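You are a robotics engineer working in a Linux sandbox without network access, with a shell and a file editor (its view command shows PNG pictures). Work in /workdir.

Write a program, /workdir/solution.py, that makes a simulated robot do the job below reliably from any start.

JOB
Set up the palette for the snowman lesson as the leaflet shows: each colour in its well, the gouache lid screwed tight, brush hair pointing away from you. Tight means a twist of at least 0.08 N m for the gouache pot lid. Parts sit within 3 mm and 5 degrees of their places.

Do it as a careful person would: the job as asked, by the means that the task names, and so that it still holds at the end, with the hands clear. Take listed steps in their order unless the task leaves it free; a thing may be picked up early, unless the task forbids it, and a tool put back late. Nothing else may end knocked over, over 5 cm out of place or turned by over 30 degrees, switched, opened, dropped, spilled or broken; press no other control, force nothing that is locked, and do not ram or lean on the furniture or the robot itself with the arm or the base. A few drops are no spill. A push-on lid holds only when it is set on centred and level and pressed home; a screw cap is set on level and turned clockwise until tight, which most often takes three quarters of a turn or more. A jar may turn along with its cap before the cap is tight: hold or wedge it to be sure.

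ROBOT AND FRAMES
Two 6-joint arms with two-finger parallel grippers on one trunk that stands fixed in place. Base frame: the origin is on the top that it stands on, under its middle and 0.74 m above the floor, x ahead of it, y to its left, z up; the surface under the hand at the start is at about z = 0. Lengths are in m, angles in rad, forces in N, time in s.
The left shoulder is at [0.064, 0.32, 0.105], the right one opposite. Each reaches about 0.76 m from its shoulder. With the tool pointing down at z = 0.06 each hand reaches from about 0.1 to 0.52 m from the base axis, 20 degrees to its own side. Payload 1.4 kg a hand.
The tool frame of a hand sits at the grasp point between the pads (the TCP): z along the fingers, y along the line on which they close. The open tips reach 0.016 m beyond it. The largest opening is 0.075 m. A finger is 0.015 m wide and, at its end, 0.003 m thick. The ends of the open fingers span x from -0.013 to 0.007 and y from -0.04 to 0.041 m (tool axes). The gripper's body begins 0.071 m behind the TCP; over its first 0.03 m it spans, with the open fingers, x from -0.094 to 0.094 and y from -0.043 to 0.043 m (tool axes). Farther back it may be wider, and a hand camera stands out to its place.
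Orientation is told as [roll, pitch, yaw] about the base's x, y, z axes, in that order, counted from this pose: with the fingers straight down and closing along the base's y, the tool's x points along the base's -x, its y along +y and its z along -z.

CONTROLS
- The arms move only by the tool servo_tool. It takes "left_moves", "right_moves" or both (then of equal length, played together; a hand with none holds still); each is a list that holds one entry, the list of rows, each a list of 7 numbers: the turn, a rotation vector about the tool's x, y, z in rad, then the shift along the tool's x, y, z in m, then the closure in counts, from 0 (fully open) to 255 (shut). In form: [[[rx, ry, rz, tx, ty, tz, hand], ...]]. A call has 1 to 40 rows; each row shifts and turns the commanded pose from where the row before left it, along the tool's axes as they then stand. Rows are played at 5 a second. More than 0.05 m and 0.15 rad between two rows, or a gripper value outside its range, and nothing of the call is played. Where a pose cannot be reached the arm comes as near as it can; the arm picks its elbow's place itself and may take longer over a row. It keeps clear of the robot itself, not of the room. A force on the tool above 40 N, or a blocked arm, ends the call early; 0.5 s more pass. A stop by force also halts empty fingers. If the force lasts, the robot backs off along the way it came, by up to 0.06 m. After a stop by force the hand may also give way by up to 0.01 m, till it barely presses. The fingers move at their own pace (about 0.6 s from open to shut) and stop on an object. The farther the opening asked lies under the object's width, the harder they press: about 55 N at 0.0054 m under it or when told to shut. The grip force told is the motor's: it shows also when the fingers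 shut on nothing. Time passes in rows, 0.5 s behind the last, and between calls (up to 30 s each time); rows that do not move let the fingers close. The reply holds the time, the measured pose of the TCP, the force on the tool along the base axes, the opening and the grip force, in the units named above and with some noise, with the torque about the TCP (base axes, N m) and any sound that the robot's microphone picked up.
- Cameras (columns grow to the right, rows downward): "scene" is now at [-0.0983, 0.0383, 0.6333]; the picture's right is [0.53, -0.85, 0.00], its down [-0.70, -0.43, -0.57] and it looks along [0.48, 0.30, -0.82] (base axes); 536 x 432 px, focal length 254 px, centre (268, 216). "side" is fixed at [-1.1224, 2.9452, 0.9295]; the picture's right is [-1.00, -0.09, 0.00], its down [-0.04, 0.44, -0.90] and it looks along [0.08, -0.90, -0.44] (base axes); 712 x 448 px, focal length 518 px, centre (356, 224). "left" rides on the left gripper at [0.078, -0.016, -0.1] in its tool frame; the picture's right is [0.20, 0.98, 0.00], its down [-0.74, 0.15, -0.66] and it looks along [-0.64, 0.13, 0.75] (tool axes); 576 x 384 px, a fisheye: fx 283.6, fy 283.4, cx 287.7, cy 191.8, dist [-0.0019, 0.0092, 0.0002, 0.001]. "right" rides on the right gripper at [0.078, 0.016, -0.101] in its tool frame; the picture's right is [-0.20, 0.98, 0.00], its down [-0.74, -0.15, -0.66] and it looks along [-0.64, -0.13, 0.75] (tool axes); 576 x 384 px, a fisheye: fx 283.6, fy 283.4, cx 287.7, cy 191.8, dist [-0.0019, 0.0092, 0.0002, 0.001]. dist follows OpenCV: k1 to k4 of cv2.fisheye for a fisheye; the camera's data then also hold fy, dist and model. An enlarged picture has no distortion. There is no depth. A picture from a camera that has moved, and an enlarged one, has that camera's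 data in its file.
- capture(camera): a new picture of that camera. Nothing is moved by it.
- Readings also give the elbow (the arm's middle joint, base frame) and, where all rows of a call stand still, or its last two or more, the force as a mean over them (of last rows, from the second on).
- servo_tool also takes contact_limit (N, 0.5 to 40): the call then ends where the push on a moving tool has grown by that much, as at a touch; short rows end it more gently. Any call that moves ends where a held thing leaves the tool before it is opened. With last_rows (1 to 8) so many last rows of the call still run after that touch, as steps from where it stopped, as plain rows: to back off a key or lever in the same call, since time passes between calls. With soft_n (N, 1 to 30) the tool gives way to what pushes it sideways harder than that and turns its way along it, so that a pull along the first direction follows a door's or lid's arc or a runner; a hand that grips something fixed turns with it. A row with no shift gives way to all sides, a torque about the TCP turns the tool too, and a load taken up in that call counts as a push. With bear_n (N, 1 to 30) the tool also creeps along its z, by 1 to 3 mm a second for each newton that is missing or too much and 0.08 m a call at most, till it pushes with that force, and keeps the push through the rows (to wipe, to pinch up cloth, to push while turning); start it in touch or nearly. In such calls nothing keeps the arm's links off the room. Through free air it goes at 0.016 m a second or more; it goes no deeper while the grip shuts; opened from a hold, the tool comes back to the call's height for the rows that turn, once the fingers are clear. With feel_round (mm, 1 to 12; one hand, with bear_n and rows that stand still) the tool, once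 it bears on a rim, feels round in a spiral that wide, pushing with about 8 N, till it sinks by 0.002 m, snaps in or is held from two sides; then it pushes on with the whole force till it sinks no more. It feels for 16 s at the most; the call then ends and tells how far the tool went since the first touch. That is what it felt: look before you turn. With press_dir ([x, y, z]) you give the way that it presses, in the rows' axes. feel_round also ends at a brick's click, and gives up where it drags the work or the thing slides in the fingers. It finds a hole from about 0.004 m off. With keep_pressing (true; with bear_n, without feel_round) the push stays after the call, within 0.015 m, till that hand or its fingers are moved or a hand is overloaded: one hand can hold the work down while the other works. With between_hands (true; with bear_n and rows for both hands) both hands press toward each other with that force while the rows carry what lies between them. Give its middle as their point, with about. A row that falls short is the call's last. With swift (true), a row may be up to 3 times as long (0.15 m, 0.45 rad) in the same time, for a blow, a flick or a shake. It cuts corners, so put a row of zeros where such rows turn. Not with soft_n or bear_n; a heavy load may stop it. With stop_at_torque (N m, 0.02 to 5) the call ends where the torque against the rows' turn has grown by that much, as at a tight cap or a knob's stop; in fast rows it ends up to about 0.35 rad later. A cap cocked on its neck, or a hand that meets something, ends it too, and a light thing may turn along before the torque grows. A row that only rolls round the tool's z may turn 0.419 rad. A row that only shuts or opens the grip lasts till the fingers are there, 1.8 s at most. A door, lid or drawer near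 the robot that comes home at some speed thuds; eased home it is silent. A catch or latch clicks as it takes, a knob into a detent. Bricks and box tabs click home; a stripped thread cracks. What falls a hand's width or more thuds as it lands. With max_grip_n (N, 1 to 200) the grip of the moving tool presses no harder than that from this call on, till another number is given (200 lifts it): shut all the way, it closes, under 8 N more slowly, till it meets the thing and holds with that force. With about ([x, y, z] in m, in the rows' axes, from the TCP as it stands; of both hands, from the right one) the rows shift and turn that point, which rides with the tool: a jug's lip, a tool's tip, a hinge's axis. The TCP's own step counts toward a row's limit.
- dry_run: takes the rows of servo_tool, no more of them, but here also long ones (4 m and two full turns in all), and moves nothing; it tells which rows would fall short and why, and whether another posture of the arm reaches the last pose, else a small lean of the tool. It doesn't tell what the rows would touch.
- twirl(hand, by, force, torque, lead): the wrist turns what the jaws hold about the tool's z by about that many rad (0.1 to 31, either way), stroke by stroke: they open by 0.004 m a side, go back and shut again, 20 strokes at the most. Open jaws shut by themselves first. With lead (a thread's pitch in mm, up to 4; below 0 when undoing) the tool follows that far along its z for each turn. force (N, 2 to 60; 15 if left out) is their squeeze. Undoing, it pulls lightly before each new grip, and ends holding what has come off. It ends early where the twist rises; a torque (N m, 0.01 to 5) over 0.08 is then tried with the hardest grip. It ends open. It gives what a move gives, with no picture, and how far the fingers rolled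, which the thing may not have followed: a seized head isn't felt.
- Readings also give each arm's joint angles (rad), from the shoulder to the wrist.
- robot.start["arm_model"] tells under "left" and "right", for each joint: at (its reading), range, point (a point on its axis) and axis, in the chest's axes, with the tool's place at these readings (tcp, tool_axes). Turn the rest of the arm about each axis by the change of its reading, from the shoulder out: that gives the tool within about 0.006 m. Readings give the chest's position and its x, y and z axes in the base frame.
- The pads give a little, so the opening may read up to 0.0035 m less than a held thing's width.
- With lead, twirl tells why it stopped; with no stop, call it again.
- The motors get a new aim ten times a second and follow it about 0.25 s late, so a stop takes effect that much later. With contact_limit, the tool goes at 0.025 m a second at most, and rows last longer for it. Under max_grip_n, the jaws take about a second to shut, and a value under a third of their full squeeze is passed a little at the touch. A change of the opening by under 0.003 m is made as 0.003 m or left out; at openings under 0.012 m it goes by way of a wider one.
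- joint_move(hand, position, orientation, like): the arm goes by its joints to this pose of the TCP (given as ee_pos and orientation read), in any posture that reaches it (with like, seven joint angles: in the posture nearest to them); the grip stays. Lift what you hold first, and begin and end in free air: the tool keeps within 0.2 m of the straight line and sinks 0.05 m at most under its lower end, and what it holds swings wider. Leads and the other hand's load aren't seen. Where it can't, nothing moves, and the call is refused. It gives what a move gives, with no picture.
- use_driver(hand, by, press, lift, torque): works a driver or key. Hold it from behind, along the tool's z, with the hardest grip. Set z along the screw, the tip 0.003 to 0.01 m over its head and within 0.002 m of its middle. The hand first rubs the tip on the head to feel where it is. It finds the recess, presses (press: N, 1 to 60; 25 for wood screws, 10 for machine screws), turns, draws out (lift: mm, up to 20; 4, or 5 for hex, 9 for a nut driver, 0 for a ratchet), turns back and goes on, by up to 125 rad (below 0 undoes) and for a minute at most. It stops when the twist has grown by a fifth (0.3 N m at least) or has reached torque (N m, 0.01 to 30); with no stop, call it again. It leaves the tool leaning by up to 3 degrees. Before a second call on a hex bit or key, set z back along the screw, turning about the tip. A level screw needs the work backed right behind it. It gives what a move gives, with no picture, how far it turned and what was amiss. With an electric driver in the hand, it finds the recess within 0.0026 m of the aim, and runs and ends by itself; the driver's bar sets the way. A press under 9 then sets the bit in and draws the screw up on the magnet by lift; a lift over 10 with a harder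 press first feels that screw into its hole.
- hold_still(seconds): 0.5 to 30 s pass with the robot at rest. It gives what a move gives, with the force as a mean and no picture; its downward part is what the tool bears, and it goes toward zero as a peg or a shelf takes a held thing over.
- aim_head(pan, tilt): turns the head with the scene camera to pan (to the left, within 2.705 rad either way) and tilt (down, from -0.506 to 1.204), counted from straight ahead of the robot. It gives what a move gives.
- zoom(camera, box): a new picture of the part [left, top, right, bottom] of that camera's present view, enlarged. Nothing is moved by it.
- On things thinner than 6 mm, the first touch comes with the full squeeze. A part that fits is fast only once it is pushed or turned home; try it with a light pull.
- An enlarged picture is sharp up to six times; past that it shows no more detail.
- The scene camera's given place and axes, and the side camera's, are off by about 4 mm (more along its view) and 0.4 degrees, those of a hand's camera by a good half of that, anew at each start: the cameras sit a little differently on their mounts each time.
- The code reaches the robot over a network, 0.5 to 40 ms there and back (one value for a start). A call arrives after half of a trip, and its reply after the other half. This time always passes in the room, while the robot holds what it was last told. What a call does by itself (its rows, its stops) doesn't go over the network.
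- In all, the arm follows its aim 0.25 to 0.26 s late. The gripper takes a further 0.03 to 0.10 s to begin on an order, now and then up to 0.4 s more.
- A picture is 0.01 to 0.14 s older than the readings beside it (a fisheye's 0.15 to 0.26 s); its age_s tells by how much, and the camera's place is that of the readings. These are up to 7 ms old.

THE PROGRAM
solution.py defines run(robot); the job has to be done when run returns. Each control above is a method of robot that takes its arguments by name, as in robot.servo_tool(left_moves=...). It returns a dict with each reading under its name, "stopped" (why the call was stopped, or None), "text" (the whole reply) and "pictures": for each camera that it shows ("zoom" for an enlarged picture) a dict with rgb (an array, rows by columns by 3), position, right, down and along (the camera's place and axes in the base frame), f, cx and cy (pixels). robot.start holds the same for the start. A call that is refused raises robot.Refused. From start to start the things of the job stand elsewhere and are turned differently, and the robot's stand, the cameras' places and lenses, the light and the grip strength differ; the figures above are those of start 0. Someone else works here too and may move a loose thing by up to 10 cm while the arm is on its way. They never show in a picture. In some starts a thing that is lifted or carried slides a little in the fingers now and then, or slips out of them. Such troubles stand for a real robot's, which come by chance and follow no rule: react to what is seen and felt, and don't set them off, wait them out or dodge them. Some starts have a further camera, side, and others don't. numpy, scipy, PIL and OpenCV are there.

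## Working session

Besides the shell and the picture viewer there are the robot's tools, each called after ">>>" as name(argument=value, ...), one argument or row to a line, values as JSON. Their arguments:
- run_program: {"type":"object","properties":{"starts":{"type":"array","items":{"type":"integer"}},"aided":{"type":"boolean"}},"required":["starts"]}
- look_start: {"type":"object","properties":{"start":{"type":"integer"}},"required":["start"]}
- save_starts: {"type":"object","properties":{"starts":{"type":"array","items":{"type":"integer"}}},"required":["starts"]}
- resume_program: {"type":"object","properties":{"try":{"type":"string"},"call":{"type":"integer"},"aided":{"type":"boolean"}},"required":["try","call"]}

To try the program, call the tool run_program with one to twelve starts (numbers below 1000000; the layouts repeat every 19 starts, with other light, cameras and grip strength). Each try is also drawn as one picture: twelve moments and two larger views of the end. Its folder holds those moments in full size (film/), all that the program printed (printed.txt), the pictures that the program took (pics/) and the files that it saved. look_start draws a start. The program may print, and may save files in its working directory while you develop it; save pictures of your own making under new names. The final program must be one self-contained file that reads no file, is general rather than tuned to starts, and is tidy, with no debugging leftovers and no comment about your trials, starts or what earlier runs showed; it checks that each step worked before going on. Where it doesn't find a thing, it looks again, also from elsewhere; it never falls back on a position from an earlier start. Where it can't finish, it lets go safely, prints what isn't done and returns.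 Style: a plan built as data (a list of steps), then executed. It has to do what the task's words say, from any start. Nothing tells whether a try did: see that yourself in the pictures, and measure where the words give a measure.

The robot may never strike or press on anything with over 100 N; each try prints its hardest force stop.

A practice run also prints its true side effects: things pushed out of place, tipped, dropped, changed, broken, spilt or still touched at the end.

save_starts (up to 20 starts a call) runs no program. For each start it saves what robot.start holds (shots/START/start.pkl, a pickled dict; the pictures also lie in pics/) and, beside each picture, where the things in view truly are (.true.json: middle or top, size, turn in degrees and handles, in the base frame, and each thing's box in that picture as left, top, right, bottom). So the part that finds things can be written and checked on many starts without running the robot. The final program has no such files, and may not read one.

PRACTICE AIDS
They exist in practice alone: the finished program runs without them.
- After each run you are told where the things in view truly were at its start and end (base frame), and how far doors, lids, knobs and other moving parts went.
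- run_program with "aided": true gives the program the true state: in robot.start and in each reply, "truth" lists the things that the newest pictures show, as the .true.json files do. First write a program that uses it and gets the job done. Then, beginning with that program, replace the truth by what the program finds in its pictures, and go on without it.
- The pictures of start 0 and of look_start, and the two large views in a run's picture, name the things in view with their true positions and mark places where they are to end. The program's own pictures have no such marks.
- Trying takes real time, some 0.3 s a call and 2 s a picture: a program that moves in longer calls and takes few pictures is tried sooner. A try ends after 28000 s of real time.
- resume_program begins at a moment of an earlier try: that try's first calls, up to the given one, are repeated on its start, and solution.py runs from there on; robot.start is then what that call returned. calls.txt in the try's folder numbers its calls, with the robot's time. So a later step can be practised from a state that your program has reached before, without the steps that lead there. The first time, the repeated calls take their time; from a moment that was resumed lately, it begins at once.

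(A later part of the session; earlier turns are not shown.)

```bash
cd /workdir && wc -l src/*.py && cat src/d_arm.py src/e_desk.py
```

```text
   104 src/a_geometry.py
   247 src/b_vision.py
   184 src/c_shapes.py
   300 src/d_arm.py
   150 src/e_desk.py
   241 src/f_finding.py
    67 src/g_motion.py
   238 src/h_grasps.py
   620 src/i_job.py
  2151 total
# ---------------------------------------------------------------------- arms

JOINTS = [0, 1, 3, 4, 5, 6]
WIDEST = 0.075
FINGER_OUTLINE = MM * np.array([[-42.3, 0, -36], [-6.6, 0, 14.9], [6.5, 0, 14.8], [6.5, 2.6, 14.8],
                                [8.1, 6.4, -14.2], [8.3, 19, -45]])
FINGER_SECTIONS = MM * np.array([[15, -7, 7, 2.6], [-14, -27, 8, 6.4], [-45, -49, 9, 19], [-62, -88, 10, 24]])
# The balls (x, y beyond the pad, z, radius) that the robot keeps clear of its own body, going by its readings.
FINGER_BALLS = MM * np.array([[9, 4, 9, 12], [-16, 3, -2, 16], [-41, 1, -44, 29], [1, 9, -30, 18], [-75, 5, -66, 35],
                              [-3, 15, -63, 24]])
CAMERA_BALL = MM * np.array([81, -20, -114, 28])
ARM_DOUBT = np.r_[DEG * np.array([0.7, 0.7, 0.7, 4, 2.5, 3, 0.7, 0.7]), MM * np.array([6, 5, 1.5])]
REFERENCE = (0.34, 0, 0.13)
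SCATTER = np.repeat([1.2 * MM, 0.4 * DEG], 3)


def finger_edges(opening):
    parts = []
    for side in (1, -1):
        corners = (FINGER_OUTLINE + opening / 2 * Y) * [1, side, 1]
        darks = (side * Y, side * Y - 0.3 * Z, -Z, -side * Y, -side * Y)
        for start, end, dark, step in zip(corners, corners[1:], darks, (2.5, 1.2, 1, 2, 2)):
            parts.append(line(start, end, dark, step=step * MM))
    edges = np.concatenate(parts)
    return lambda eye: edges


@functools.lru_cache(64)
def finger_points(opening, side):
    """Points on one finger; a section gives its level, its back, its front and its thickness."""
    levels = MM * np.array([15, 10, 5, 0, -7, -14, -25, -35, -45, -62])
    back, front, thick = (np.interp(-levels, -FINGER_SECTIONS[:, 0], FINGER_SECTIONS[:, k]) for k in (1, 2, 3))
    return np.array([[x, side * (opening / 2 + y), level] for level, start, end, outer in zip(levels, back, front, thick)
                     for x in np.linspace(start, end, 4) for y in (0, outer)])


HAND_BODY = np.concatenate([grid(np.linspace(-0.094, 0.008, 5), (-0.044, 0, 0.044), (-0.071, -0.1, -0.13)),
                            grid((0.04, 0.065, 0.094), (-0.032, 0, 0.032), (-0.088, -0.13)),
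                            grid((0.112,), (-0.032, 0, 0.032), (-0.105, -0.13))])


class Chain:
    """Forward and inverse kinematics of one arm."""

    def __init__(self, start, side):
        model = start["arm_model"][side]
        chest = pose(start["chest position"], rigid(start["chest axes"]))
        self.rest, self.limits = np.array(model["at"])[JOINTS], np.array(model["range"])[JOINTS]
        self.points = apply(chest, np.array(model["point"])[JOINTS])
        self.axes = unit(np.array(model["axis"])[JOINTS] @ chest[:3, :3].T)
        self.tool = chest @ pose(model["tcp"], rigid(model["tool_axes"]))
        self.base = self.points[0] * [1, 1, 0]
        self.heading = np.arctan2(-self.axes[1, 0], self.axes[1, 1])
        outward = rot(self.heading * Z) @ X
        wrist = self.points[5] + self.axes[5] * ((self.points[4] - self.points[5]) @ self.axes[5])
        planar = [complex(point[2], (point - self.base) @ outward) for point in (*self.points[1:4], wrist)]
        self.shoulder, self.links = planar[0], np.diff(planar)
        self.wrist = apply(inv(self.tool), wrist)
        self.signs = np.sign([self.axes[0, 2], 1, 1, 1, self.axes[4] @ outward, self.axes[5] @ self.tool[:3, 2]])
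        self.wrist_rest = self.wrist_angles(self.tool, self.heading)

    @staticmethod
    def wrist_angles(frame, heading):
        across, closing, along = (rot(-heading * Z) @ frame[:3, :3]).T
        pitch = np.arctan2(along[0], along[2])
        hinge = np.array([np.cos(pitch), 0, -np.sin(pitch)])
        return np.array([pitch, np.arcsin(np.clip(along[1], -1, 1)), np.arctan2(-hinge @ closing, hinge @ across)])

    def motions(self, joints):
        """How each link has moved from its rest pose."""
        turns = [rot(axis * change) for axis, change in zip(self.axes, joints - self.rest)]
        return list(itertools.accumulate((pose(point - turn @ point, turn) for point, turn in zip(self.points, turns)),
                                         np.matmul))

    def forward(self, joints):
        return self.motions(joints)[-1] @ self.tool

    def skeleton(self, joints):
        """Shoulder, elbow, end of the forearm and wrist."""
        motions = self.motions(joints)
        return np.array([apply(motions[k], self.points[k]) for k in (1, 2, 3)]
                        + [apply(motions[-1] @ self.tool, self.wrist)])

    def inverse(self, frame):
        wrist = apply(frame, self.wrist) - self.base
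        heading = np.arctan2(wrist[1], wrist[0])
        angles = self.wrist_angles(frame, heading)
        span = complex(wrist[2], norm(wrist[:2])) - abs(self.links[2]) * np.exp(1j * angles[0]) - self.shoulder
        upper, lower = np.abs(self.links[:2])
        cosine = (abs(span) ** 2 - upper ** 2 - lower ** 2) / (2 * upper * lower)
        if abs(cosine) > 1:
            return None
        bend = np.arccos(cosine)
        rise = np.angle(span) - np.arctan2(lower * np.sin(bend), upper + lower * cosine)
        angles -= self.wrist_rest
        pitches = [0, rise - np.angle(self.links[0]), rise + bend - np.angle(self.links[1]), angles[0]]
        joints = self.rest + self.signs * np.r_[heading - self.heading, np.diff(pitches), angles[1:]]
        middle = self.limits.mean(1)
        return middle + wrap(joints - middle)


class Arm:
    """One arm with its camera. It takes and gives true poses; the readings' errors are learned on the way."""

    def __init__(self, robot, side):
        self.robot, self.side = robot, side
        self.sign = 1 if side == "left" else -1
        self.chain = Chain(robot.start, side)
        self.reference = self.chain.inverse(pose(self.chain.base + REFERENCE, FINGERS_DOWN))
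        self.errors, self.footing = np.zeros(len(ARM_DOUBT)), np.eye(4)
        self.sightings = []
        self.closure = 0
        self.load = None
        self.hold = None
        self.mishaps = 0
        self.note(robot.start)
        self.aim = self.reading
        self.lens = View(robot.start["pictures"][side])
        self.stated_mount = inv(self.reading) @ self.lens.frame
        self.mount_error = np.eye(4)
        self.white = None

    def note(self, reply):
        turn = Rotation.from_euler("xyz", reply[self.side + "_orientation"]).as_matrix()
        self.reading = pose(reply[self.side + "_ee_pos"], turn @ FINGERS_DOWN)
        self.opening = reply[self.side + "_width"]
        self.reply = reply
        self.joints = self.chain.inverse(self.reading)
        if self.joints is None:
            self.joints = np.array(reply[self.side + "_joint angles"])[JOINTS]

    def footing_for(self, errors):
        """The errors are the joints' offsets, the base's tilt, and the tool's offset in the reference posture."""
        tilt = turned([*errors[6:8], 0])
        tool = tilt @ self.chain.forward(self.reference + errors[:6])
        return pose(self.chain.base + REFERENCE + errors[8:] - tool[:3, 3]) @ tilt

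    def forward(self, joints):
        return self.footing @ self.chain.forward(joints + self.errors[:6])

    def possible_tools(self):
        """The true poses that the tool may have while the wrist's offsets are not known."""
        for offsets in DEG * grid(range(-9, 10, 3), (-4, 0, 4), range(-6, 7, 3)):
            errors = np.r_[NOWHERE, offsets, np.zeros(5)]
            yield self.footing_for(errors) @ self.chain.forward(self.joints + errors[:6])

    @property
    def tool(self):
        return self.forward(self.joints)

    def solve(self, frame, margin=0.04):
        """The joint readings at which the tool truly has this pose, or None."""
        joints = self.chain.inverse(inv(self.footing) @ frame)
        if joints is None:
            return None
        joints = joints - self.errors[:6]
        low, high = self.chain.limits.T
        inside = (joints > low + margin) & (joints < high - margin)
        return joints if inside.all() and joints[2] > 6 * margin else None

    def learn(self, seen, covariance, palette):
        """Fits the errors to all poses in which the hand has seen the palette."""
        lever = np.zeros((6, 6))
        lever[:3, :3] = lever[3:, 3:] = seen[:3, :3]
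        lever[:3, 3:] = np.cross(seen[:3, 3], seen[:3, :3].T).T
        doubt = lever @ covariance @ lever.T + np.diag(np.repeat([1 * MM, 0.3 * DEG], 3) ** 2)
        self.sightings.append((self.joints, palette @ inv(seen), np.linalg.cholesky(inv(doubt)).T))

        def misses(errors):
            footing = self.footing_for(errors)
            return np.concatenate([errors / ARM_DOUBT]
                                  + [weight @ untwist(inv(footing @ self.chain.forward(joints + errors[:6])) @ tool)
                                     for joints, tool, weight in self.sightings])

        self.errors = least_squares(misses, self.errors, x_scale=ARM_DOUBT, loss="soft_l1", f_scale=2, max_nfev=8).x
        self.footing = self.footing_for(self.errors)

    def rows(self, path):
        aims = [self.aim] + [self.chain.forward(joints) for joints in path]
        steps = [untwist(inv(first) @ second) for first, second in zip(aims, aims[1:])]
        return [[*map(float, step[3:]), *map(float, step[:3]), self.closure] for step in steps]

    def play(self, rows, **options):
        """Plays rows; gives why they ended early, or None."""
        for first in range(0, len(rows), 40):
            batch = rows[first:first + 40]
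            self.note(self.robot.servo_tool(**{self.side + "_moves": [batch]}, **options))
            reason = self.reply["stopped"] or ("out of reach" if "out of reach" in self.reply["text"] else None)
            if reason:
                self.aim = self.reading
                return reason
            for row in batch:
                self.aim = self.aim @ twist(np.r_[row[3:6], row[:3]])
        return None

    def still(self, count):
        return [[0] * 6 + [self.closure]] * count

    def paced(self, path, speed):
        """Cuts a path of joint angles into rows that speed up and slow down gently."""
        start = self.chain.inverse(self.aim)
        path = np.array([self.joints if start is None else start] + list(path))
        frames = [self.chain.forward(joints) for joints in path]
        lengths = [max(shift / 0.042, turn / 0.125, np.abs(change).max() / 0.2) + 1e-6
                   for (shift, turn), change in zip(map(gap, frames, frames[1:]), np.diff(path, axis=0))]
        marks = np.r_[0, np.cumsum(lengths)] / speed
        for count in itertools.count(1):
            pace = np.minimum(0.4 * np.minimum(np.arange(count), np.arange(count)[::-1]) + 0.4, 1)
            if pace.sum() >= marks[-1]:
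                stops = np.cumsum(pace) * marks[-1] / pace.sum()
                return self.rows(np.stack([np.interp(stops, marks, column) for column in path.T], 1))

    def follow(self, path, speed=1.0, **options):
        """Goes along a path. A steady lag is allowed for from then on; the scatter of single moves is averaged."""
        reason = self.play(self.paced(path, speed) + self.still(1), **options)
        lag = untwist(inv(self.aim) @ self.reading)
        self.aim = self.aim @ twist(lag - 0.65 * np.clip(lag, -SCATTER, SCATTER))
        return reason

    def straight(self, *frames, start=None):
        """Joint angles along straight lines through these poses, or None."""
        path = []
        for first, second in zip((self.tool if start is None else start,) + frames, frames):
            shift, turn = gap(first, second)
            count = 1 + int(max(shift / 0.012, turn / 0.08))
            path += [self.solve(between(first, second, (k + 1) / count), 0.005) for k in range(count)]
        return None if any(joints is None for joints in path) else path

    def slide(self, *frames, speed=0.5, **options):
        path = self.straight(*frames)
        if path is None:
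            raise Trouble("the %s arm does not reach there" % self.side)
        return self.follow(path, speed, **options)

    def open_to(self, opening):
        self.closure = int(round(255 * np.clip(1 - opening / WIDEST, 0, 1)))

    def body(self, joints, opening):
        """Points on the fingers, the hand and the arm, and the room that each needs."""
        fingers = np.concatenate([finger_points(opening, side) for side in (1, -1)])
        bones = self.chain.skeleton(joints) + self.errors[8:]
        links = np.concatenate([np.linspace(bones[1], bones[2], 7), np.linspace(bones[2], bones[3], 3)])
        room = np.r_[np.interp(-fingers[:, 2], (0, 0.06), (0, 0.004)), [0.008] * len(HAND_BODY), [0.055] * len(links)]
        return np.concatenate([apply(self.forward(joints), np.concatenate([fingers, HAND_BODY])), links]), room

    def from_upper_arm(self, joints, points):
        """How far these points of the hand keep from the middle of the upper arm."""
        shoulder, elbow = self.chain.skeleton(joints)[:2]
        offsets, bone = apply(self.chain.forward(joints), points) - shoulder, unit(elbow - shoulder)
        return norm(offsets - np.maximum(offsets @ bone, 0)[:, None] * bone, axis=1)

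    def from_guard(self, joints, opening, guard):
        """How far the hand keeps from where the robot would refuse to take it."""
        balls = np.vstack([(FINGER_BALLS + [0, opening / 2, 0, 0]) * [1, side, 1, 1] for side in (1, -1)]
                          + [CAMERA_BALL * [1, self.sign, 1, 1]])
        centres, radii = balls[:, :3], balls[:, 3]
        return min(guard.clearance(apply(self.chain.forward(joints), centres), radii),
                   (self.from_upper_arm(joints, centres) - radii).min() - 0.035)

    def balls(self):
        """The arm as it stands, roughly, as centres and radii."""
        bones = self.chain.skeleton(self.joints)
        chain = np.concatenate([[self.chain.base + 0.04 * Z], np.linspace(bones[0], bones[1], 7),
                                np.linspace(bones[1], bones[2], 7)[1:], bones[3:]])
        hand = apply(self.tool, [[-0.044, 0, -0.1], [-0.044, 0, -0.06], [0, 0, -0.015], [0.08, 0, -0.11]])
        return list(zip([*chain, *hand], [0.035] * 7 + [0.05] * 8 + [0.06, 0.07, 0.04, 0.035]))

    def mounted(self, picture):
        view = View(picture)
        view.frame = self.tool @ self.mount_error @ inv(self.reading) @ view.frame
        view.white = self.white
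        return view

    def look(self, target=None, radius=None):
        """A picture in which the hand itself counts as not seen."""
        view = self.picture(target, radius)
        for side in (1, -1):
            view.hide(apply(self.tool, finger_points(self.opening, side)))
        view.hide(apply(self.tool, grid((-0.094, 0.012), (-0.06, 0.06), (-0.062, -0.08))))
        return view

    def picture(self, target=None, radius=None):
        """A picture from the hand's camera; enlarged round the target, if there is one."""
        if target is not None:
            self.lens.frame = self.tool @ self.mount_error @ self.stated_mount
            return self.mounted(self.robot.zoom(camera=self.side, box=self.lens.box(target, radius, 1))["pictures"]["zoom"])
        return self.mounted(self.robot.capture(camera=self.side)["pictures"][self.side])

    def find_fingers(self):
        """Finds how the camera sits on its mount from where it sees the open fingers."""
        views, model = [self.picture(), self.picture(self.tool[:3, 3], 0.055)], finger_edges(self.opening)
        doubt = [3 * MM] * 3 + [0.25 * DEG] * 3
        starts = [refine(views[:1], model, self.tool @ pose(shift * self.stated_mount[:3, 2]), self.tool, doubt,
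                         (12, 8, 5, 3, 2)) for shift in (-4 * MM, 0, 4 * MM)]
        fit = refine(views, model, max(starts, key=lambda fit: fit.score).frame, self.tool, doubt, (4, 3, 2, 2))
        if fit.score > 0.5:
            self.mount_error = inv(fit.frame) @ self.tool @ self.mount_error
        return fit.score > 0.5


# ------------------------------------------------------------------ the desk

Solid = namedtuple("Solid", "frame half rounding")
BOARD_HALF = np.array([0.17, 0.45])
BRUSH_RESTS, CRADLES = (-0.360, -0.420), (0.171, 0.130)
CUBE = grid(*[(-1, 1)] * 3)


def block(low, high, rounding=0.0):
    return Solid(pose(np.add(low, high) / 2), np.subtract(high, low) / 2, rounding)


def moved(frame, solid):
    return solid._replace(frame=frame @ solid.frame)


def post(centre, radius, height):
    return moved(pose(centre), block((-radius, -radius, 0), (radius, radius, height), radius))


PALETTE_SOLIDS = [block((*-PALETTE_HALF, -0.014), (*PALETTE_HALF, 0)),
                  *(block((x - 0.004, 0.119, 0), (x + 0.004, 0.191, POST_TOP)) for x in (-0.055, 0.051))]
FURNITURE = [
    block((-1, -1, -0.1), (1, 1, -PALETTE_TOP)),  # desk
    block((*-BOARD_HALF, -0.05), (*BOARD_HALF, BOARD_TOP - PALETTE_TOP)),  # board
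    *(block((x - 0.004, -0.432, -0.02), (x + 0.004, -0.336, 0.01)) for x in (-0.055, 0.051)),  # brush rests
    moved(pose((0.188, 0, -PALETTE_TOP), rot(24 * DEG * Y)), block((0, -0.215, 0), (0.03, 0.215, 0.31))),  # leaflet
    block((-0.07, 0.5, -0.05), (0.19, 0.7, 0.04), 0.06),  # rag
    block((0.39, -1, -0.1), (0.6, 1, 1)),  # walls
    block((-1.2, -1, -0.1), (1, -0.72, 1))]
MAST = [post(NOWHERE, 0.052, 0.012), post(NOWHERE, 0.042, 0.04), post(NOWHERE, 0.027, 0.7)]
ARM_BASE = [block((-0.036, -0.1, 0), (0.036, 0.1, 0.002)), post(NOWHERE, 0.045, 0.14)]
MAST_GUARD = [post(NOWHERE, 0.039, 0.053), post(NOWHERE, 0.015, 0.7)]
BASE_GUARD = block((-0.023, -0.094, 0), (0.023, 0.094, 0.055))


class Obstacles:
    def __init__(self, solids, guard=None):
        self.guard = guard
        inverses = np.array([inv(solid.frame) for solid in solids])
        self.turns, self.shifts = inverses[:, :3, :3].transpose(0, 2, 1), inverses[:, None, :3, 3]
        self.rounding = np.array([solid.rounding for solid in solids])[:, None]
        self.core = np.array([solid.half - solid.rounding * (X + Y) for solid in solids])[:, None]

    def distances(self, points):
        """From each solid to each point; below zero inside."""
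        x, y, z = np.moveaxis(np.abs(points @ self.turns + self.shifts) - self.core, 2, 0)
        side = np.hypot(np.maximum(x, 0), np.maximum(y, 0)) + np.minimum(np.maximum(x, y), 0) - self.rounding
        return np.hypot(np.maximum(side, 0), np.maximum(z, 0)) + np.minimum(np.maximum(side, z), 0)

    def clearance(self, points, room=0.0):
        return (self.distances(points) - room).min()


class Thing:
    """A part of the job. home is its place in the palette's frame, frame its last known pose.

    It meets the rim of its place at the height entry over home, and may be screwed down from home by sink."""

    def __init__(self, name, kind, colour, place, yaw=0.0, entry=WELL_DEPTH, sink=0.0):
        self.name, self.kind, self.colour = name, kind, np.array(colour) / 100
        self.home, self.entry, self.sink = pose(place, rot(yaw * Z)), entry, sink
        self.frame = None
        self.placed = self.doubtful = False
        self.refuted, self.missed = [], []
        length, width = kind.half
        self.shapes = [block((-length, -width, 0), (length, width, POT_SHOULDER if kind is POT else kind.height),
                             kind.rounding)] + [post(NOWHERE, POT_NECK, kind.height)] * (kind is POT)
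        rim = grid(np.linspace(-length, length, 3 + int(length / 0.015)), (-width, 0, width), (0, kind.height))
        core = np.array([length - kind.rounding, width - kind.rounding, 1])
        self.skin = np.clip(rim, -core, core) + kind.rounding * unit(rim - np.clip(rim, -core, core))

    @property
    def middle(self):
        return middle_of(self.kind, self.frame)

    @property
    def hull(self):
        return apply(self.frame, self.skin)

    def solids(self):
        return [moved(self.frame, shape) for shape in self.shapes]

    def refute(self):
        """It is not where it was thought to be."""
        self.refuted.append(self.middle)
        self.frame = None


class Desk:
    """What is known of the workplace. The furniture is told from where the palette first stood."""

    def __init__(self, palette, things, arms):
        self.origin = self.palette = palette
        self.things, self.arms = things, arms
        self.blocked = []
        self.guard = Obstacles(MAST_GUARD + [moved(pose(arm.chain.base), BASE_GUARD) for arm in arms])

    def ground(self, point):
        """The height of what a thing would stand on at this point."""
        for frame, half, height in ((self.palette, PALETTE_HALF, PALETTE_TOP), (self.origin, BOARD_HALF, BOARD_TOP)):
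            if (np.abs((point - frame[:3, 3]) @ frame[:3, :2]) < half).all():
                return height
        return 0.0

    def rest_level(self, point):
        """The height of a brush's axis in the board's rests or the palette's cradles at this point, or None."""
        for frame, rests, ground in ((self.origin, BRUSH_RESTS, BOARD_TOP), (self.palette, CRADLES, PALETTE_TOP)):
            x, y, _ = apply(inv(frame), point)
            if abs(x) < 0.04 and min(abs(y - rest) for rest in rests) < 0.014:
                return ground + BRUSH_AXIS
        return None

    def covers(self, point, margin=0.0):
        """Whether a loose thing could lie at this point."""
        x, y, _ = apply(inv(self.origin), point)
        back = 0.185 if abs(y) < 0.21 - margin else 0.3
        return -0.46 - margin < x < back + margin and -0.6 - margin < y < 0.62 + margin

    def lying(self, *but):
        held = [arm.load for arm in self.arms]
        return [thing for thing in self.things if thing.frame is not None and thing not in held and thing not in but]

    def obstacles(self, arm, *but, other_arm=True):
        robot = list(MAST)
        for each in self.arms:
            robot += [moved(pose(each.chain.base), solid) for solid in ARM_BASE]
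            if other_arm and each is not arm:
                robot += [post(point - radius * Z, radius, 2 * radius) for point, radius in each.balls()[2:]]
        return Obstacles([moved(self.origin, solid) for solid in FURNITURE]
                         + [moved(self.palette, solid) for solid in PALETTE_SOLIDS]
                         + [moved(pose(arm.errors[8:]), solid) for solid in robot]
                         + [solid for thing in self.lying(*but) for solid in thing.solids()], self.guard)

    def hulls(self, view, before=None):
        """The hulls of all known things, or of those that may hide this one in the picture."""
        known = [thing for thing in self.things if thing.frame is not None and thing is not before]
        if before is not None:
            reach = norm(before.middle - view.frame[:3, 3])
            known = [thing for thing in known if norm(thing.middle - view.frame[:3, 3]) < reach]
        return [thing.hull for thing in known]

    def hide_robot(self, view):
        balls = [ball for arm in self.arms for ball in arm.balls()]
        balls += [(np.array([-0.2 * height, 0, height]), 0.03) for height in np.arange(0.03, 0.5, 0.03)]
        for point, radius in balls:
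            if apply(inv(view.frame), point)[2] > 2 * radius:
                view.hide(point + radius * unit(grid(*[(-1, 0, 1)] * 3)))
```

```bash
cd /workdir && cat src/g_motion.py src/h_grasps.py
```

```text
# ------------------------------------------------------------ motion planning

def polar(arm, heading, radius, height, lean):
    """A tool pose told from the arm's base; the heading counts outward, away from the other arm."""
    turn = rot(arm.sign * heading * Z)
    return pose(arm.chain.base + radius * turn @ X + height * Z, turn @ rot(-lean * Y) @ FINGERS_DOWN)


def room_at(arm, joints, opening, obstacles, loaded=False):
    """How much room the arm has in this posture. The guard's bounds are known only roughly, so they count for less."""
    points, room = arm.body(joints, opening)
    if loaded:
        skin = apply(arm.forward(joints) @ arm.hold, arm.load.skin)
        points, room = np.concatenate([points, skin]), np.r_[room, np.zeros(len(skin))]
    return min(obstacles.clearance(points, room), 1.6 * MM + 0.4 * arm.from_guard(joints, opening, obstacles.guard),
               arm.from_upper_arm(joints + arm.errors[:6], HAND_BODY).min() - 0.042)


def route(desk, arm, start, goal):
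    """A low, free path of joint angles from the start to the goal, or None."""
    obstacles = desk.obstacles(arm)
    opening = arm.opening if arm.load else max(arm.opening, WIDEST * (1 - arm.closure / 255))

    def room(joints):
        return room_at(arm, joints, opening, obstacles, arm.load is not None)

    first, last = arm.forward(start), arm.forward(goal)
    needed = min(0.009, room(start) - 1 * MM, room(goal) - 1 * MM)
    shares = np.linspace(0, 1, 5 + int(np.abs((goal - start) * [30, 20, 20, 12, 12, 9]).max()))[1:-1]
    plain = [start + share * (goal - start) for share in shares]

    def detour(lift, retreat, lead):
        for share in shares:
            bump = min(1, share / lead, (1 - share) / lead)
            progress = share if lead > 0.2 else np.clip((share - lead) / (1 - 2 * lead), 0, 1)
            frame = arm.forward(start + progress * (goal - start))
            frame[:3, 3] -= bump * retreat * unit((frame[:3, 3] - arm.chain.base) * [1, 1, 0])
            frame[2, 3] = first[2, 3] + progress * (last[2, 3] - first[2, 3]) + bump * lift
            yield arm.solve(frame, 0.005)

    ways = sorted(itertools.product((0, 0.015, 0.035, 0.06), (0, 0.03, 0.08, 0.16, -0.06, -0.13), (0.25, 0.15)),
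                  key=lambda way: 2 * way[0] + abs(way[1]) - way[2] / 10)
    for candidate in itertools.chain([detour(*ways[0]), plain], itertools.starmap(detour, ways[1:])):
        path = [start]
        for joints in candidate:
            if joints is None or np.abs(joints - path[-1]).max() > 0.8 or room(joints) < needed:
                break
            path.append(joints)
        else:
            return path[1:] + [goal]
    return None


def way_to(desk, arm, goal):
    """A route from where the arm is, if need be by way of a high posture; or None."""
    path = route(desk, arm, arm.joints, goal)
    for share, radius, lean in grid((0.5, 0, 1), (0.28, 0.38), (0.3, 0.6)):
        if path is not None:
            break
        heading = -(arm.joints + share * (goal - arm.joints))[0]
        stop = arm.solve(polar(arm, heading, radius, 0.16, lean))
        if stop is not None and room_at(arm, stop, WIDEST, desk.obstacles(arm), arm.load is not None) > 0.015:
            legs = route(desk, arm, arm.joints, stop), route(desk, arm, stop, goal)
            path = None if None in legs else legs[0] + legs[1]
    return path


# ------------------------------------------------------------- grasp planning

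PAD = 0.008
CARRY = 0.055
STAGING_COST = 0.8
ROCKING = 20 * DEG
SKEWS = [turned(skew) for skew in DEG * grid((-24, -12, 0, 12, 24), (0,), (-36, -24, -12, 0, 12, 24, 36)) if skew.any()]
Access = namedtuple("Access", "cost frame tool opening askew")
Transfer = namedtuple("Transfer", "cost arm grip pick put home")


def grips_of(kind, shift=NOWHERE):
    """Tool poses in the thing's frame: each way to close on it, at each lean about that line."""
    count = {0: 12, np.pi / 2: 4}.get(kind.period, 2)
    grips = []
    for yaw, lean in grid(np.arange(count) * 2 * np.pi / count, np.arange(-180, 180, 10) * DEG):
        turn = rot(yaw * Z) @ rot(-lean * Y) @ FINGERS_DOWN
        point = kind.pinch + 0.007 * (np.cos(lean) + abs(np.sin(lean)) - 1) * Z
        if abs(lean) > 45 * DEG:
            point = kind.pinch + (kind.height / 2 - kind.pinch[2]) * (1 - 0.6 * np.cos(lean)) * Z - 0.002 * turn[:, 2]
        grips.append(pose(point + rot(yaw * Z) @ shift - PAD * turn[:, 2], turn))
    return grips


def spare_shifts(kind):
    """By how much a grip may lie off its best place when there is no room for it there."""
    if not kind.period:
        return [3 * MM * Z]
    if is_long(kind):
        return [2.5 * MM * Z] + [2.5 * MM * Z + side * 0.02 * X for side in (1, -1)]
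    return [shift * MM * X for shift in (-11, -6, 6, 11)]


def hover_of(tool, thing, frame):
    """The pose, back along the fingers, from which the hand looks at the thing."""
    level = max(CARRY + 0.007, apply(frame, thing.skin)[:, 2].max() + 0.012) + 0.016
    return tool @ pose(-np.clip((level - tool[2, 3]) / -tool[2, 2], 0.03, 0.065) * Z)


def lifted_of(tool, thing, frame):
    """The pose in which the thing is carried off, or brought in."""
    height = max(CARRY - apply(frame, thing.skin)[:, 2].min(), 0.03)
    return pose(height * (Z - 0.6 * tool[:3, 2] * [1, 1, 0])) @ tool


def slant_cost(tool):
    slant = np.arccos(np.clip(-tool[2, 2], -1, 1))
    return 0.5 * slant + 2 * slant ** 2 if slant < 52 * DEG else np.inf


def alike(kind, frame):
    """The poses that do as well as this one for a square or a round thing."""
    count = {0: 12, np.pi / 2: 4}.get(kind.period, 1)
    return [frame @ turned(k * 2 * np.pi / count * Z) for k in range(count)]


def settled(desk, kind, frame):
    """The pose that a thing takes when it is let go in this one: on the face that is nearest to level."""
    up = max((sign * axis for axis in frame[:3, :3].T for sign in (1, -1)), key=lambda axis: axis[2])
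    turn = rot(unit(np.cross(up, Z)) * np.arccos(min(up[2], 1))) @ frame[:3, :3]
    return resting(desk, kind, middle_of(kind, frame), turn)


def access(arm, obstacles, thing, frame, grip, gaps, skew=None):
    """How well the arm gets at the thing in this pose with this grip, its pads one of these gaps off; or None.

    With a skew the pads come askew to the thing and straighten it as they close."""
    tool, width, cost = frame @ grip, thing.kind.width, 0.0
    if skew is not None:
        tool = tool @ pose(PAD * Z) @ skew @ pose(-PAD * Z)
        across = apply(inv(tool) @ frame, thing.skin)[:, 1]
        tool, width = tool @ pose((across.min() + across.max()) / 2 * Y), np.ptp(across)
        cost = 0.4 + 2 * norm(rotvec(skew))
    cost += slant_cost(tool)
    if cost == np.inf or width + 2 * min(gaps) > WIDEST:
        return None
    hover, postures = hover_of(tool, thing, frame), []
    for step in (tool, between(tool, hover, 0.35), hover, lifted_of(tool, thing, frame)):
        postures.append(arm.solve(step))
        if postures[-1] is None:
            return None
    room, opening = max((min(side, *(room_at(arm, joints, width + 2 * side, obstacles) + 1 * MM
                                     for joints in postures[:2])), width + 2 * side) for side in gaps)
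    if room < 2 * MM or min(room_at(arm, joints, opening, obstacles) for joints in postures[2:]) < 2 * MM:
        return None
    slack = np.abs(np.array(postures)[..., None] - arm.chain.limits).min()
    cost += 0.4 * max(0, 1 - slack / 0.25) + max(0, 1 - room / min(max(gaps), 5 * MM))
    cost += 2 * sum(shift < 0.015 and turn < 25 * DEG for shift, turn in (gap(tool, other) for other in thing.missed))
    return Access(cost, frame, tool, min(opening, WIDEST), skew is not None)


def cheapest(options):
    return min(filter(None, options), key=lambda option: option.cost, default=None)


class Planner:
    """Works out by which arm and grip, and by way of which resting place, a thing gets home."""
    PICK_GAPS, PUT_GAPS = (3.5 * MM, 8 * MM), (2.5 * MM,)

    def __init__(self, desk, thing, ignored=()):
        self.desk, self.thing = desk, thing
        self.grips = grips_of(thing.kind)
        self.keys = list(itertools.product(desk.arms, range(len(self.grips))))
        self.obstacles = {arm: desk.obstacles(arm, thing, *ignored, other_arm=False) for arm in desk.arms}
        self.homes = alike(thing.kind, desk.palette @ thing.home)

    def accesses(self, keys, frames, gaps, skews=(None,)):
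        """The best access, over these poses and skews, for each arm and grip."""
        found = {(arm, index): cheapest(access(arm, self.obstacles[arm], self.thing, frame, self.grips[index], gaps, skew)
                                        for frame in frames for skew in skews) for arm, index in keys}
        return {key: value for key, value in found.items() if value}

    def picks(self, cramped):
        """In a cramped place, grips that are askew or off the middle count as well."""
        kind = self.thing.kind
        skews = [None] + SKEWS * (cramped and not is_long(kind) and not has_fallen(self.thing.frame))
        picks = self.accesses(self.keys, [self.thing.frame], self.PICK_GAPS, skews)
        for shift in spare_shifts(kind) * cramped:
            first = len(self.grips)
            self.grips += grips_of(kind, shift)
            spare = self.accesses(itertools.product(self.desk.arms, range(first, len(self.grips))), [self.thing.frame],
                                  self.PICK_GAPS)
            picks.update({key: pick._replace(cost=pick.cost + 0.3 + 60 * norm(shift)) for key, pick in spare.items()})
        return picks

    def seats(self, keys):
        """A screw lid has to be held square to the wrist's axis, with room left for a stroke."""
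        if self.thing.kind is not LID:
            return self.accesses(keys, self.homes, self.PUT_GAPS)
        seats = {}
        for arm, index in keys:
            grip = self.grips[index]
            homes = [home for home in self.homes if grip[2, 2] < -np.cos(6 * DEG)
                     and all(arm.solve(home @ grip @ turned(turn * Z)) is not None for turn in (1.5, 3.0))]
            seats.update(self.accesses([(arm, index)], homes, self.PUT_GAPS))
        return seats

    def join(self, picks, puts, home):
        return cheapest(Transfer(picks[key].cost + puts[key].cost * (2 if home else 0.3), key[0], self.grips[key[1]],
                                 picks[key], puts[key], home) for key in picks if key in puts)

    def spots(self, turns):
        """Free, level resting poses, those first that both hands get at well."""
        desk, kind = self.desk, self.thing.kind
        obstacles = self.obstacles[desk.arms[0]]
        points = apply(desk.origin, grid(np.arange(-0.24, 0.15, 0.03), np.arange(-0.42, 0.43, 0.03), (0,)))
        reaches = np.array([norm((points - arm.chain.base)[:, :2], axis=1) for arm in desk.arms])
        for point in points[np.argsort(np.abs(reaches - 0.33).max(0))]:
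            frames = []
            for turn in turns if all(norm((point - spot)[:2]) > 0.06 for spot in desk.blocked) else ():
                frame = resting(desk, kind, point, turn)
                skin = apply(frame, self.thing.skin)
                grounds = {desk.ground(spot) for spot in skin + 0.008 * unit(skin - middle_of(kind, frame))}
                if len(grounds) > 1 or PALETTE_TOP in grounds or obstacles.distances(skin)[2:].min() < 0.02:
                    continue
                frames.append(frame)
            if frames:
                yield frames

    def staged(self, picks, tilt):
        """The best first transfer of those that set the thing down at this tilt for a second one."""
        kind, best = self.thing.kind, None
        yaws = np.arange(0, 2 * np.pi if tilt or is_long(kind) else kind.period, 30 * DEG)
        turns = [rot(yaw * Z) @ rot(tilt * X) for yaw in (yaws if len(yaws) else [0])]
        costs = {key: pick.cost + 0.3 * min(slant_cost(frame @ self.grips[key[1]]) for frame in alike(kind, turned(tilt * X)))
                 for key, pick in picks.items()}
        picks = {key: picks[key] for key in sorted(costs, key=costs.get)[:14] if costs[key] < np.inf}
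        seats = dict(sorted(self.seats(self.keys).items(), key=lambda item: item[1].cost)[:16])
        for number, frames in enumerate(self.spots(turns) if picks else ()):
            for frame in frames:
                first = self.join(picks, self.accesses(picks, alike(kind, frame), self.PUT_GAPS), False)
                second = first and self.onward(settled(self.desk, kind, frame), seats)
                if second:
                    best = cheapest([best, first._replace(cost=first.cost + second.cost + STAGING_COST + 3 * tilt)])
            if number > 30 or best and number > 1:
                break
        return best

    def onward(self, frame, seats):
        """How the thing would go on from a resting pose: home, or else on to its feet."""
        if tilt_of(frame) < 5 * DEG:
            return self.join(self.accesses(seats, [frame], self.PICK_GAPS), seats, True)
        picks = self.accesses(self.keys, [frame], self.PICK_GAPS)
        upright = [resting(self.desk, self.thing.kind, frame[:3, 3], rot(yaw * Z) @ rot(ROCKING * X))
                   for yaw in np.arange(0, 360, 60) * DEG]
        return self.join(picks, self.accesses(picks, [each for pose_ in upright for each in alike(self.thing.kind, pose_)],
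                                              self.PUT_GAPS), False)

    def renewed(self, transfer):
        """The same transfer for the thing's newest pose, if it is still about as good."""
        for skews in [[None]] + [SKEWS] * (not has_fallen(self.thing.frame)):
            pick = cheapest(access(transfer.arm, self.obstacles[transfer.arm], self.thing, self.thing.frame,
                                   transfer.grip, self.PICK_GAPS, skew) for skew in skews)
            if pick and pick.cost < transfer.pick.cost + 0.5:
                return transfer._replace(pick=pick)
        return None

    def best_of(self, picks, homeward):
        direct = self.join(picks, self.seats(picks), True) if homeward else None
        if not picks or direct and direct.cost < cheapest(picks.values()).cost + STAGING_COST + 0.6:
            return direct
        tilts = [0] + [ROCKING] * has_fallen(self.thing.frame)
        return cheapest([direct] + [self.staged(picks, tilt) for tilt in tilts])

    def next_transfer(self, homeward, holder=None):
        """The best next transfer; with a holder, one that goes on from its present grip."""
        if holder is None:
            picks = self.picks(False)
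        else:
            self.grips.append(inv(holder.hold))
            picks = {(holder, len(self.grips) - 1): Access(0.0, self.thing.frame, holder.tool, holder.opening, False)}
        best = self.best_of(picks, homeward)
        if holder is None and (best is None or best.pick.cost > 1.5):
            picks = self.picks(True)
            best = cheapest([best, self.best_of(picks, homeward)])
        if is_long(self.thing.kind):
            return best
        return best or self.staged(picks, ROCKING) or self.staged(picks, np.pi / 2 + ROCKING)


def lying_on(desk, thing):
    """The loose things that lean on this one."""
    lifted = apply(raised(thing.frame, 0.012), grid(*(np.linspace(-half, half, 5) for half in thing.kind.half),
                                                    (0, thing.kind.height)))
    return [other for other in desk.lying(thing) if not other.placed and other.middle[2] > thing.middle[2] + 4 * MM
            and tilt_of(other.frame) > 30 * DEG and Obstacles(other.solids()).clearance(lifted) < 1 * MM]


def hindrance(desk, thing):
    """A loose neighbour without which a hand would get at the thing, or None."""
    near = [other for other in desk.lying(thing) if not other.placed and norm(other.middle - thing.middle) < 0.13]
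    near.sort(key=lambda other: norm(other.middle - thing.middle))
    for others in [[other] for other in near[:4]] + [near[:3]] * (len(near) > 1):
        if Planner(desk, thing, others).picks(False):
            return next((other for other in others if Planner(desk, other).picks(True)), None)
    return None
```

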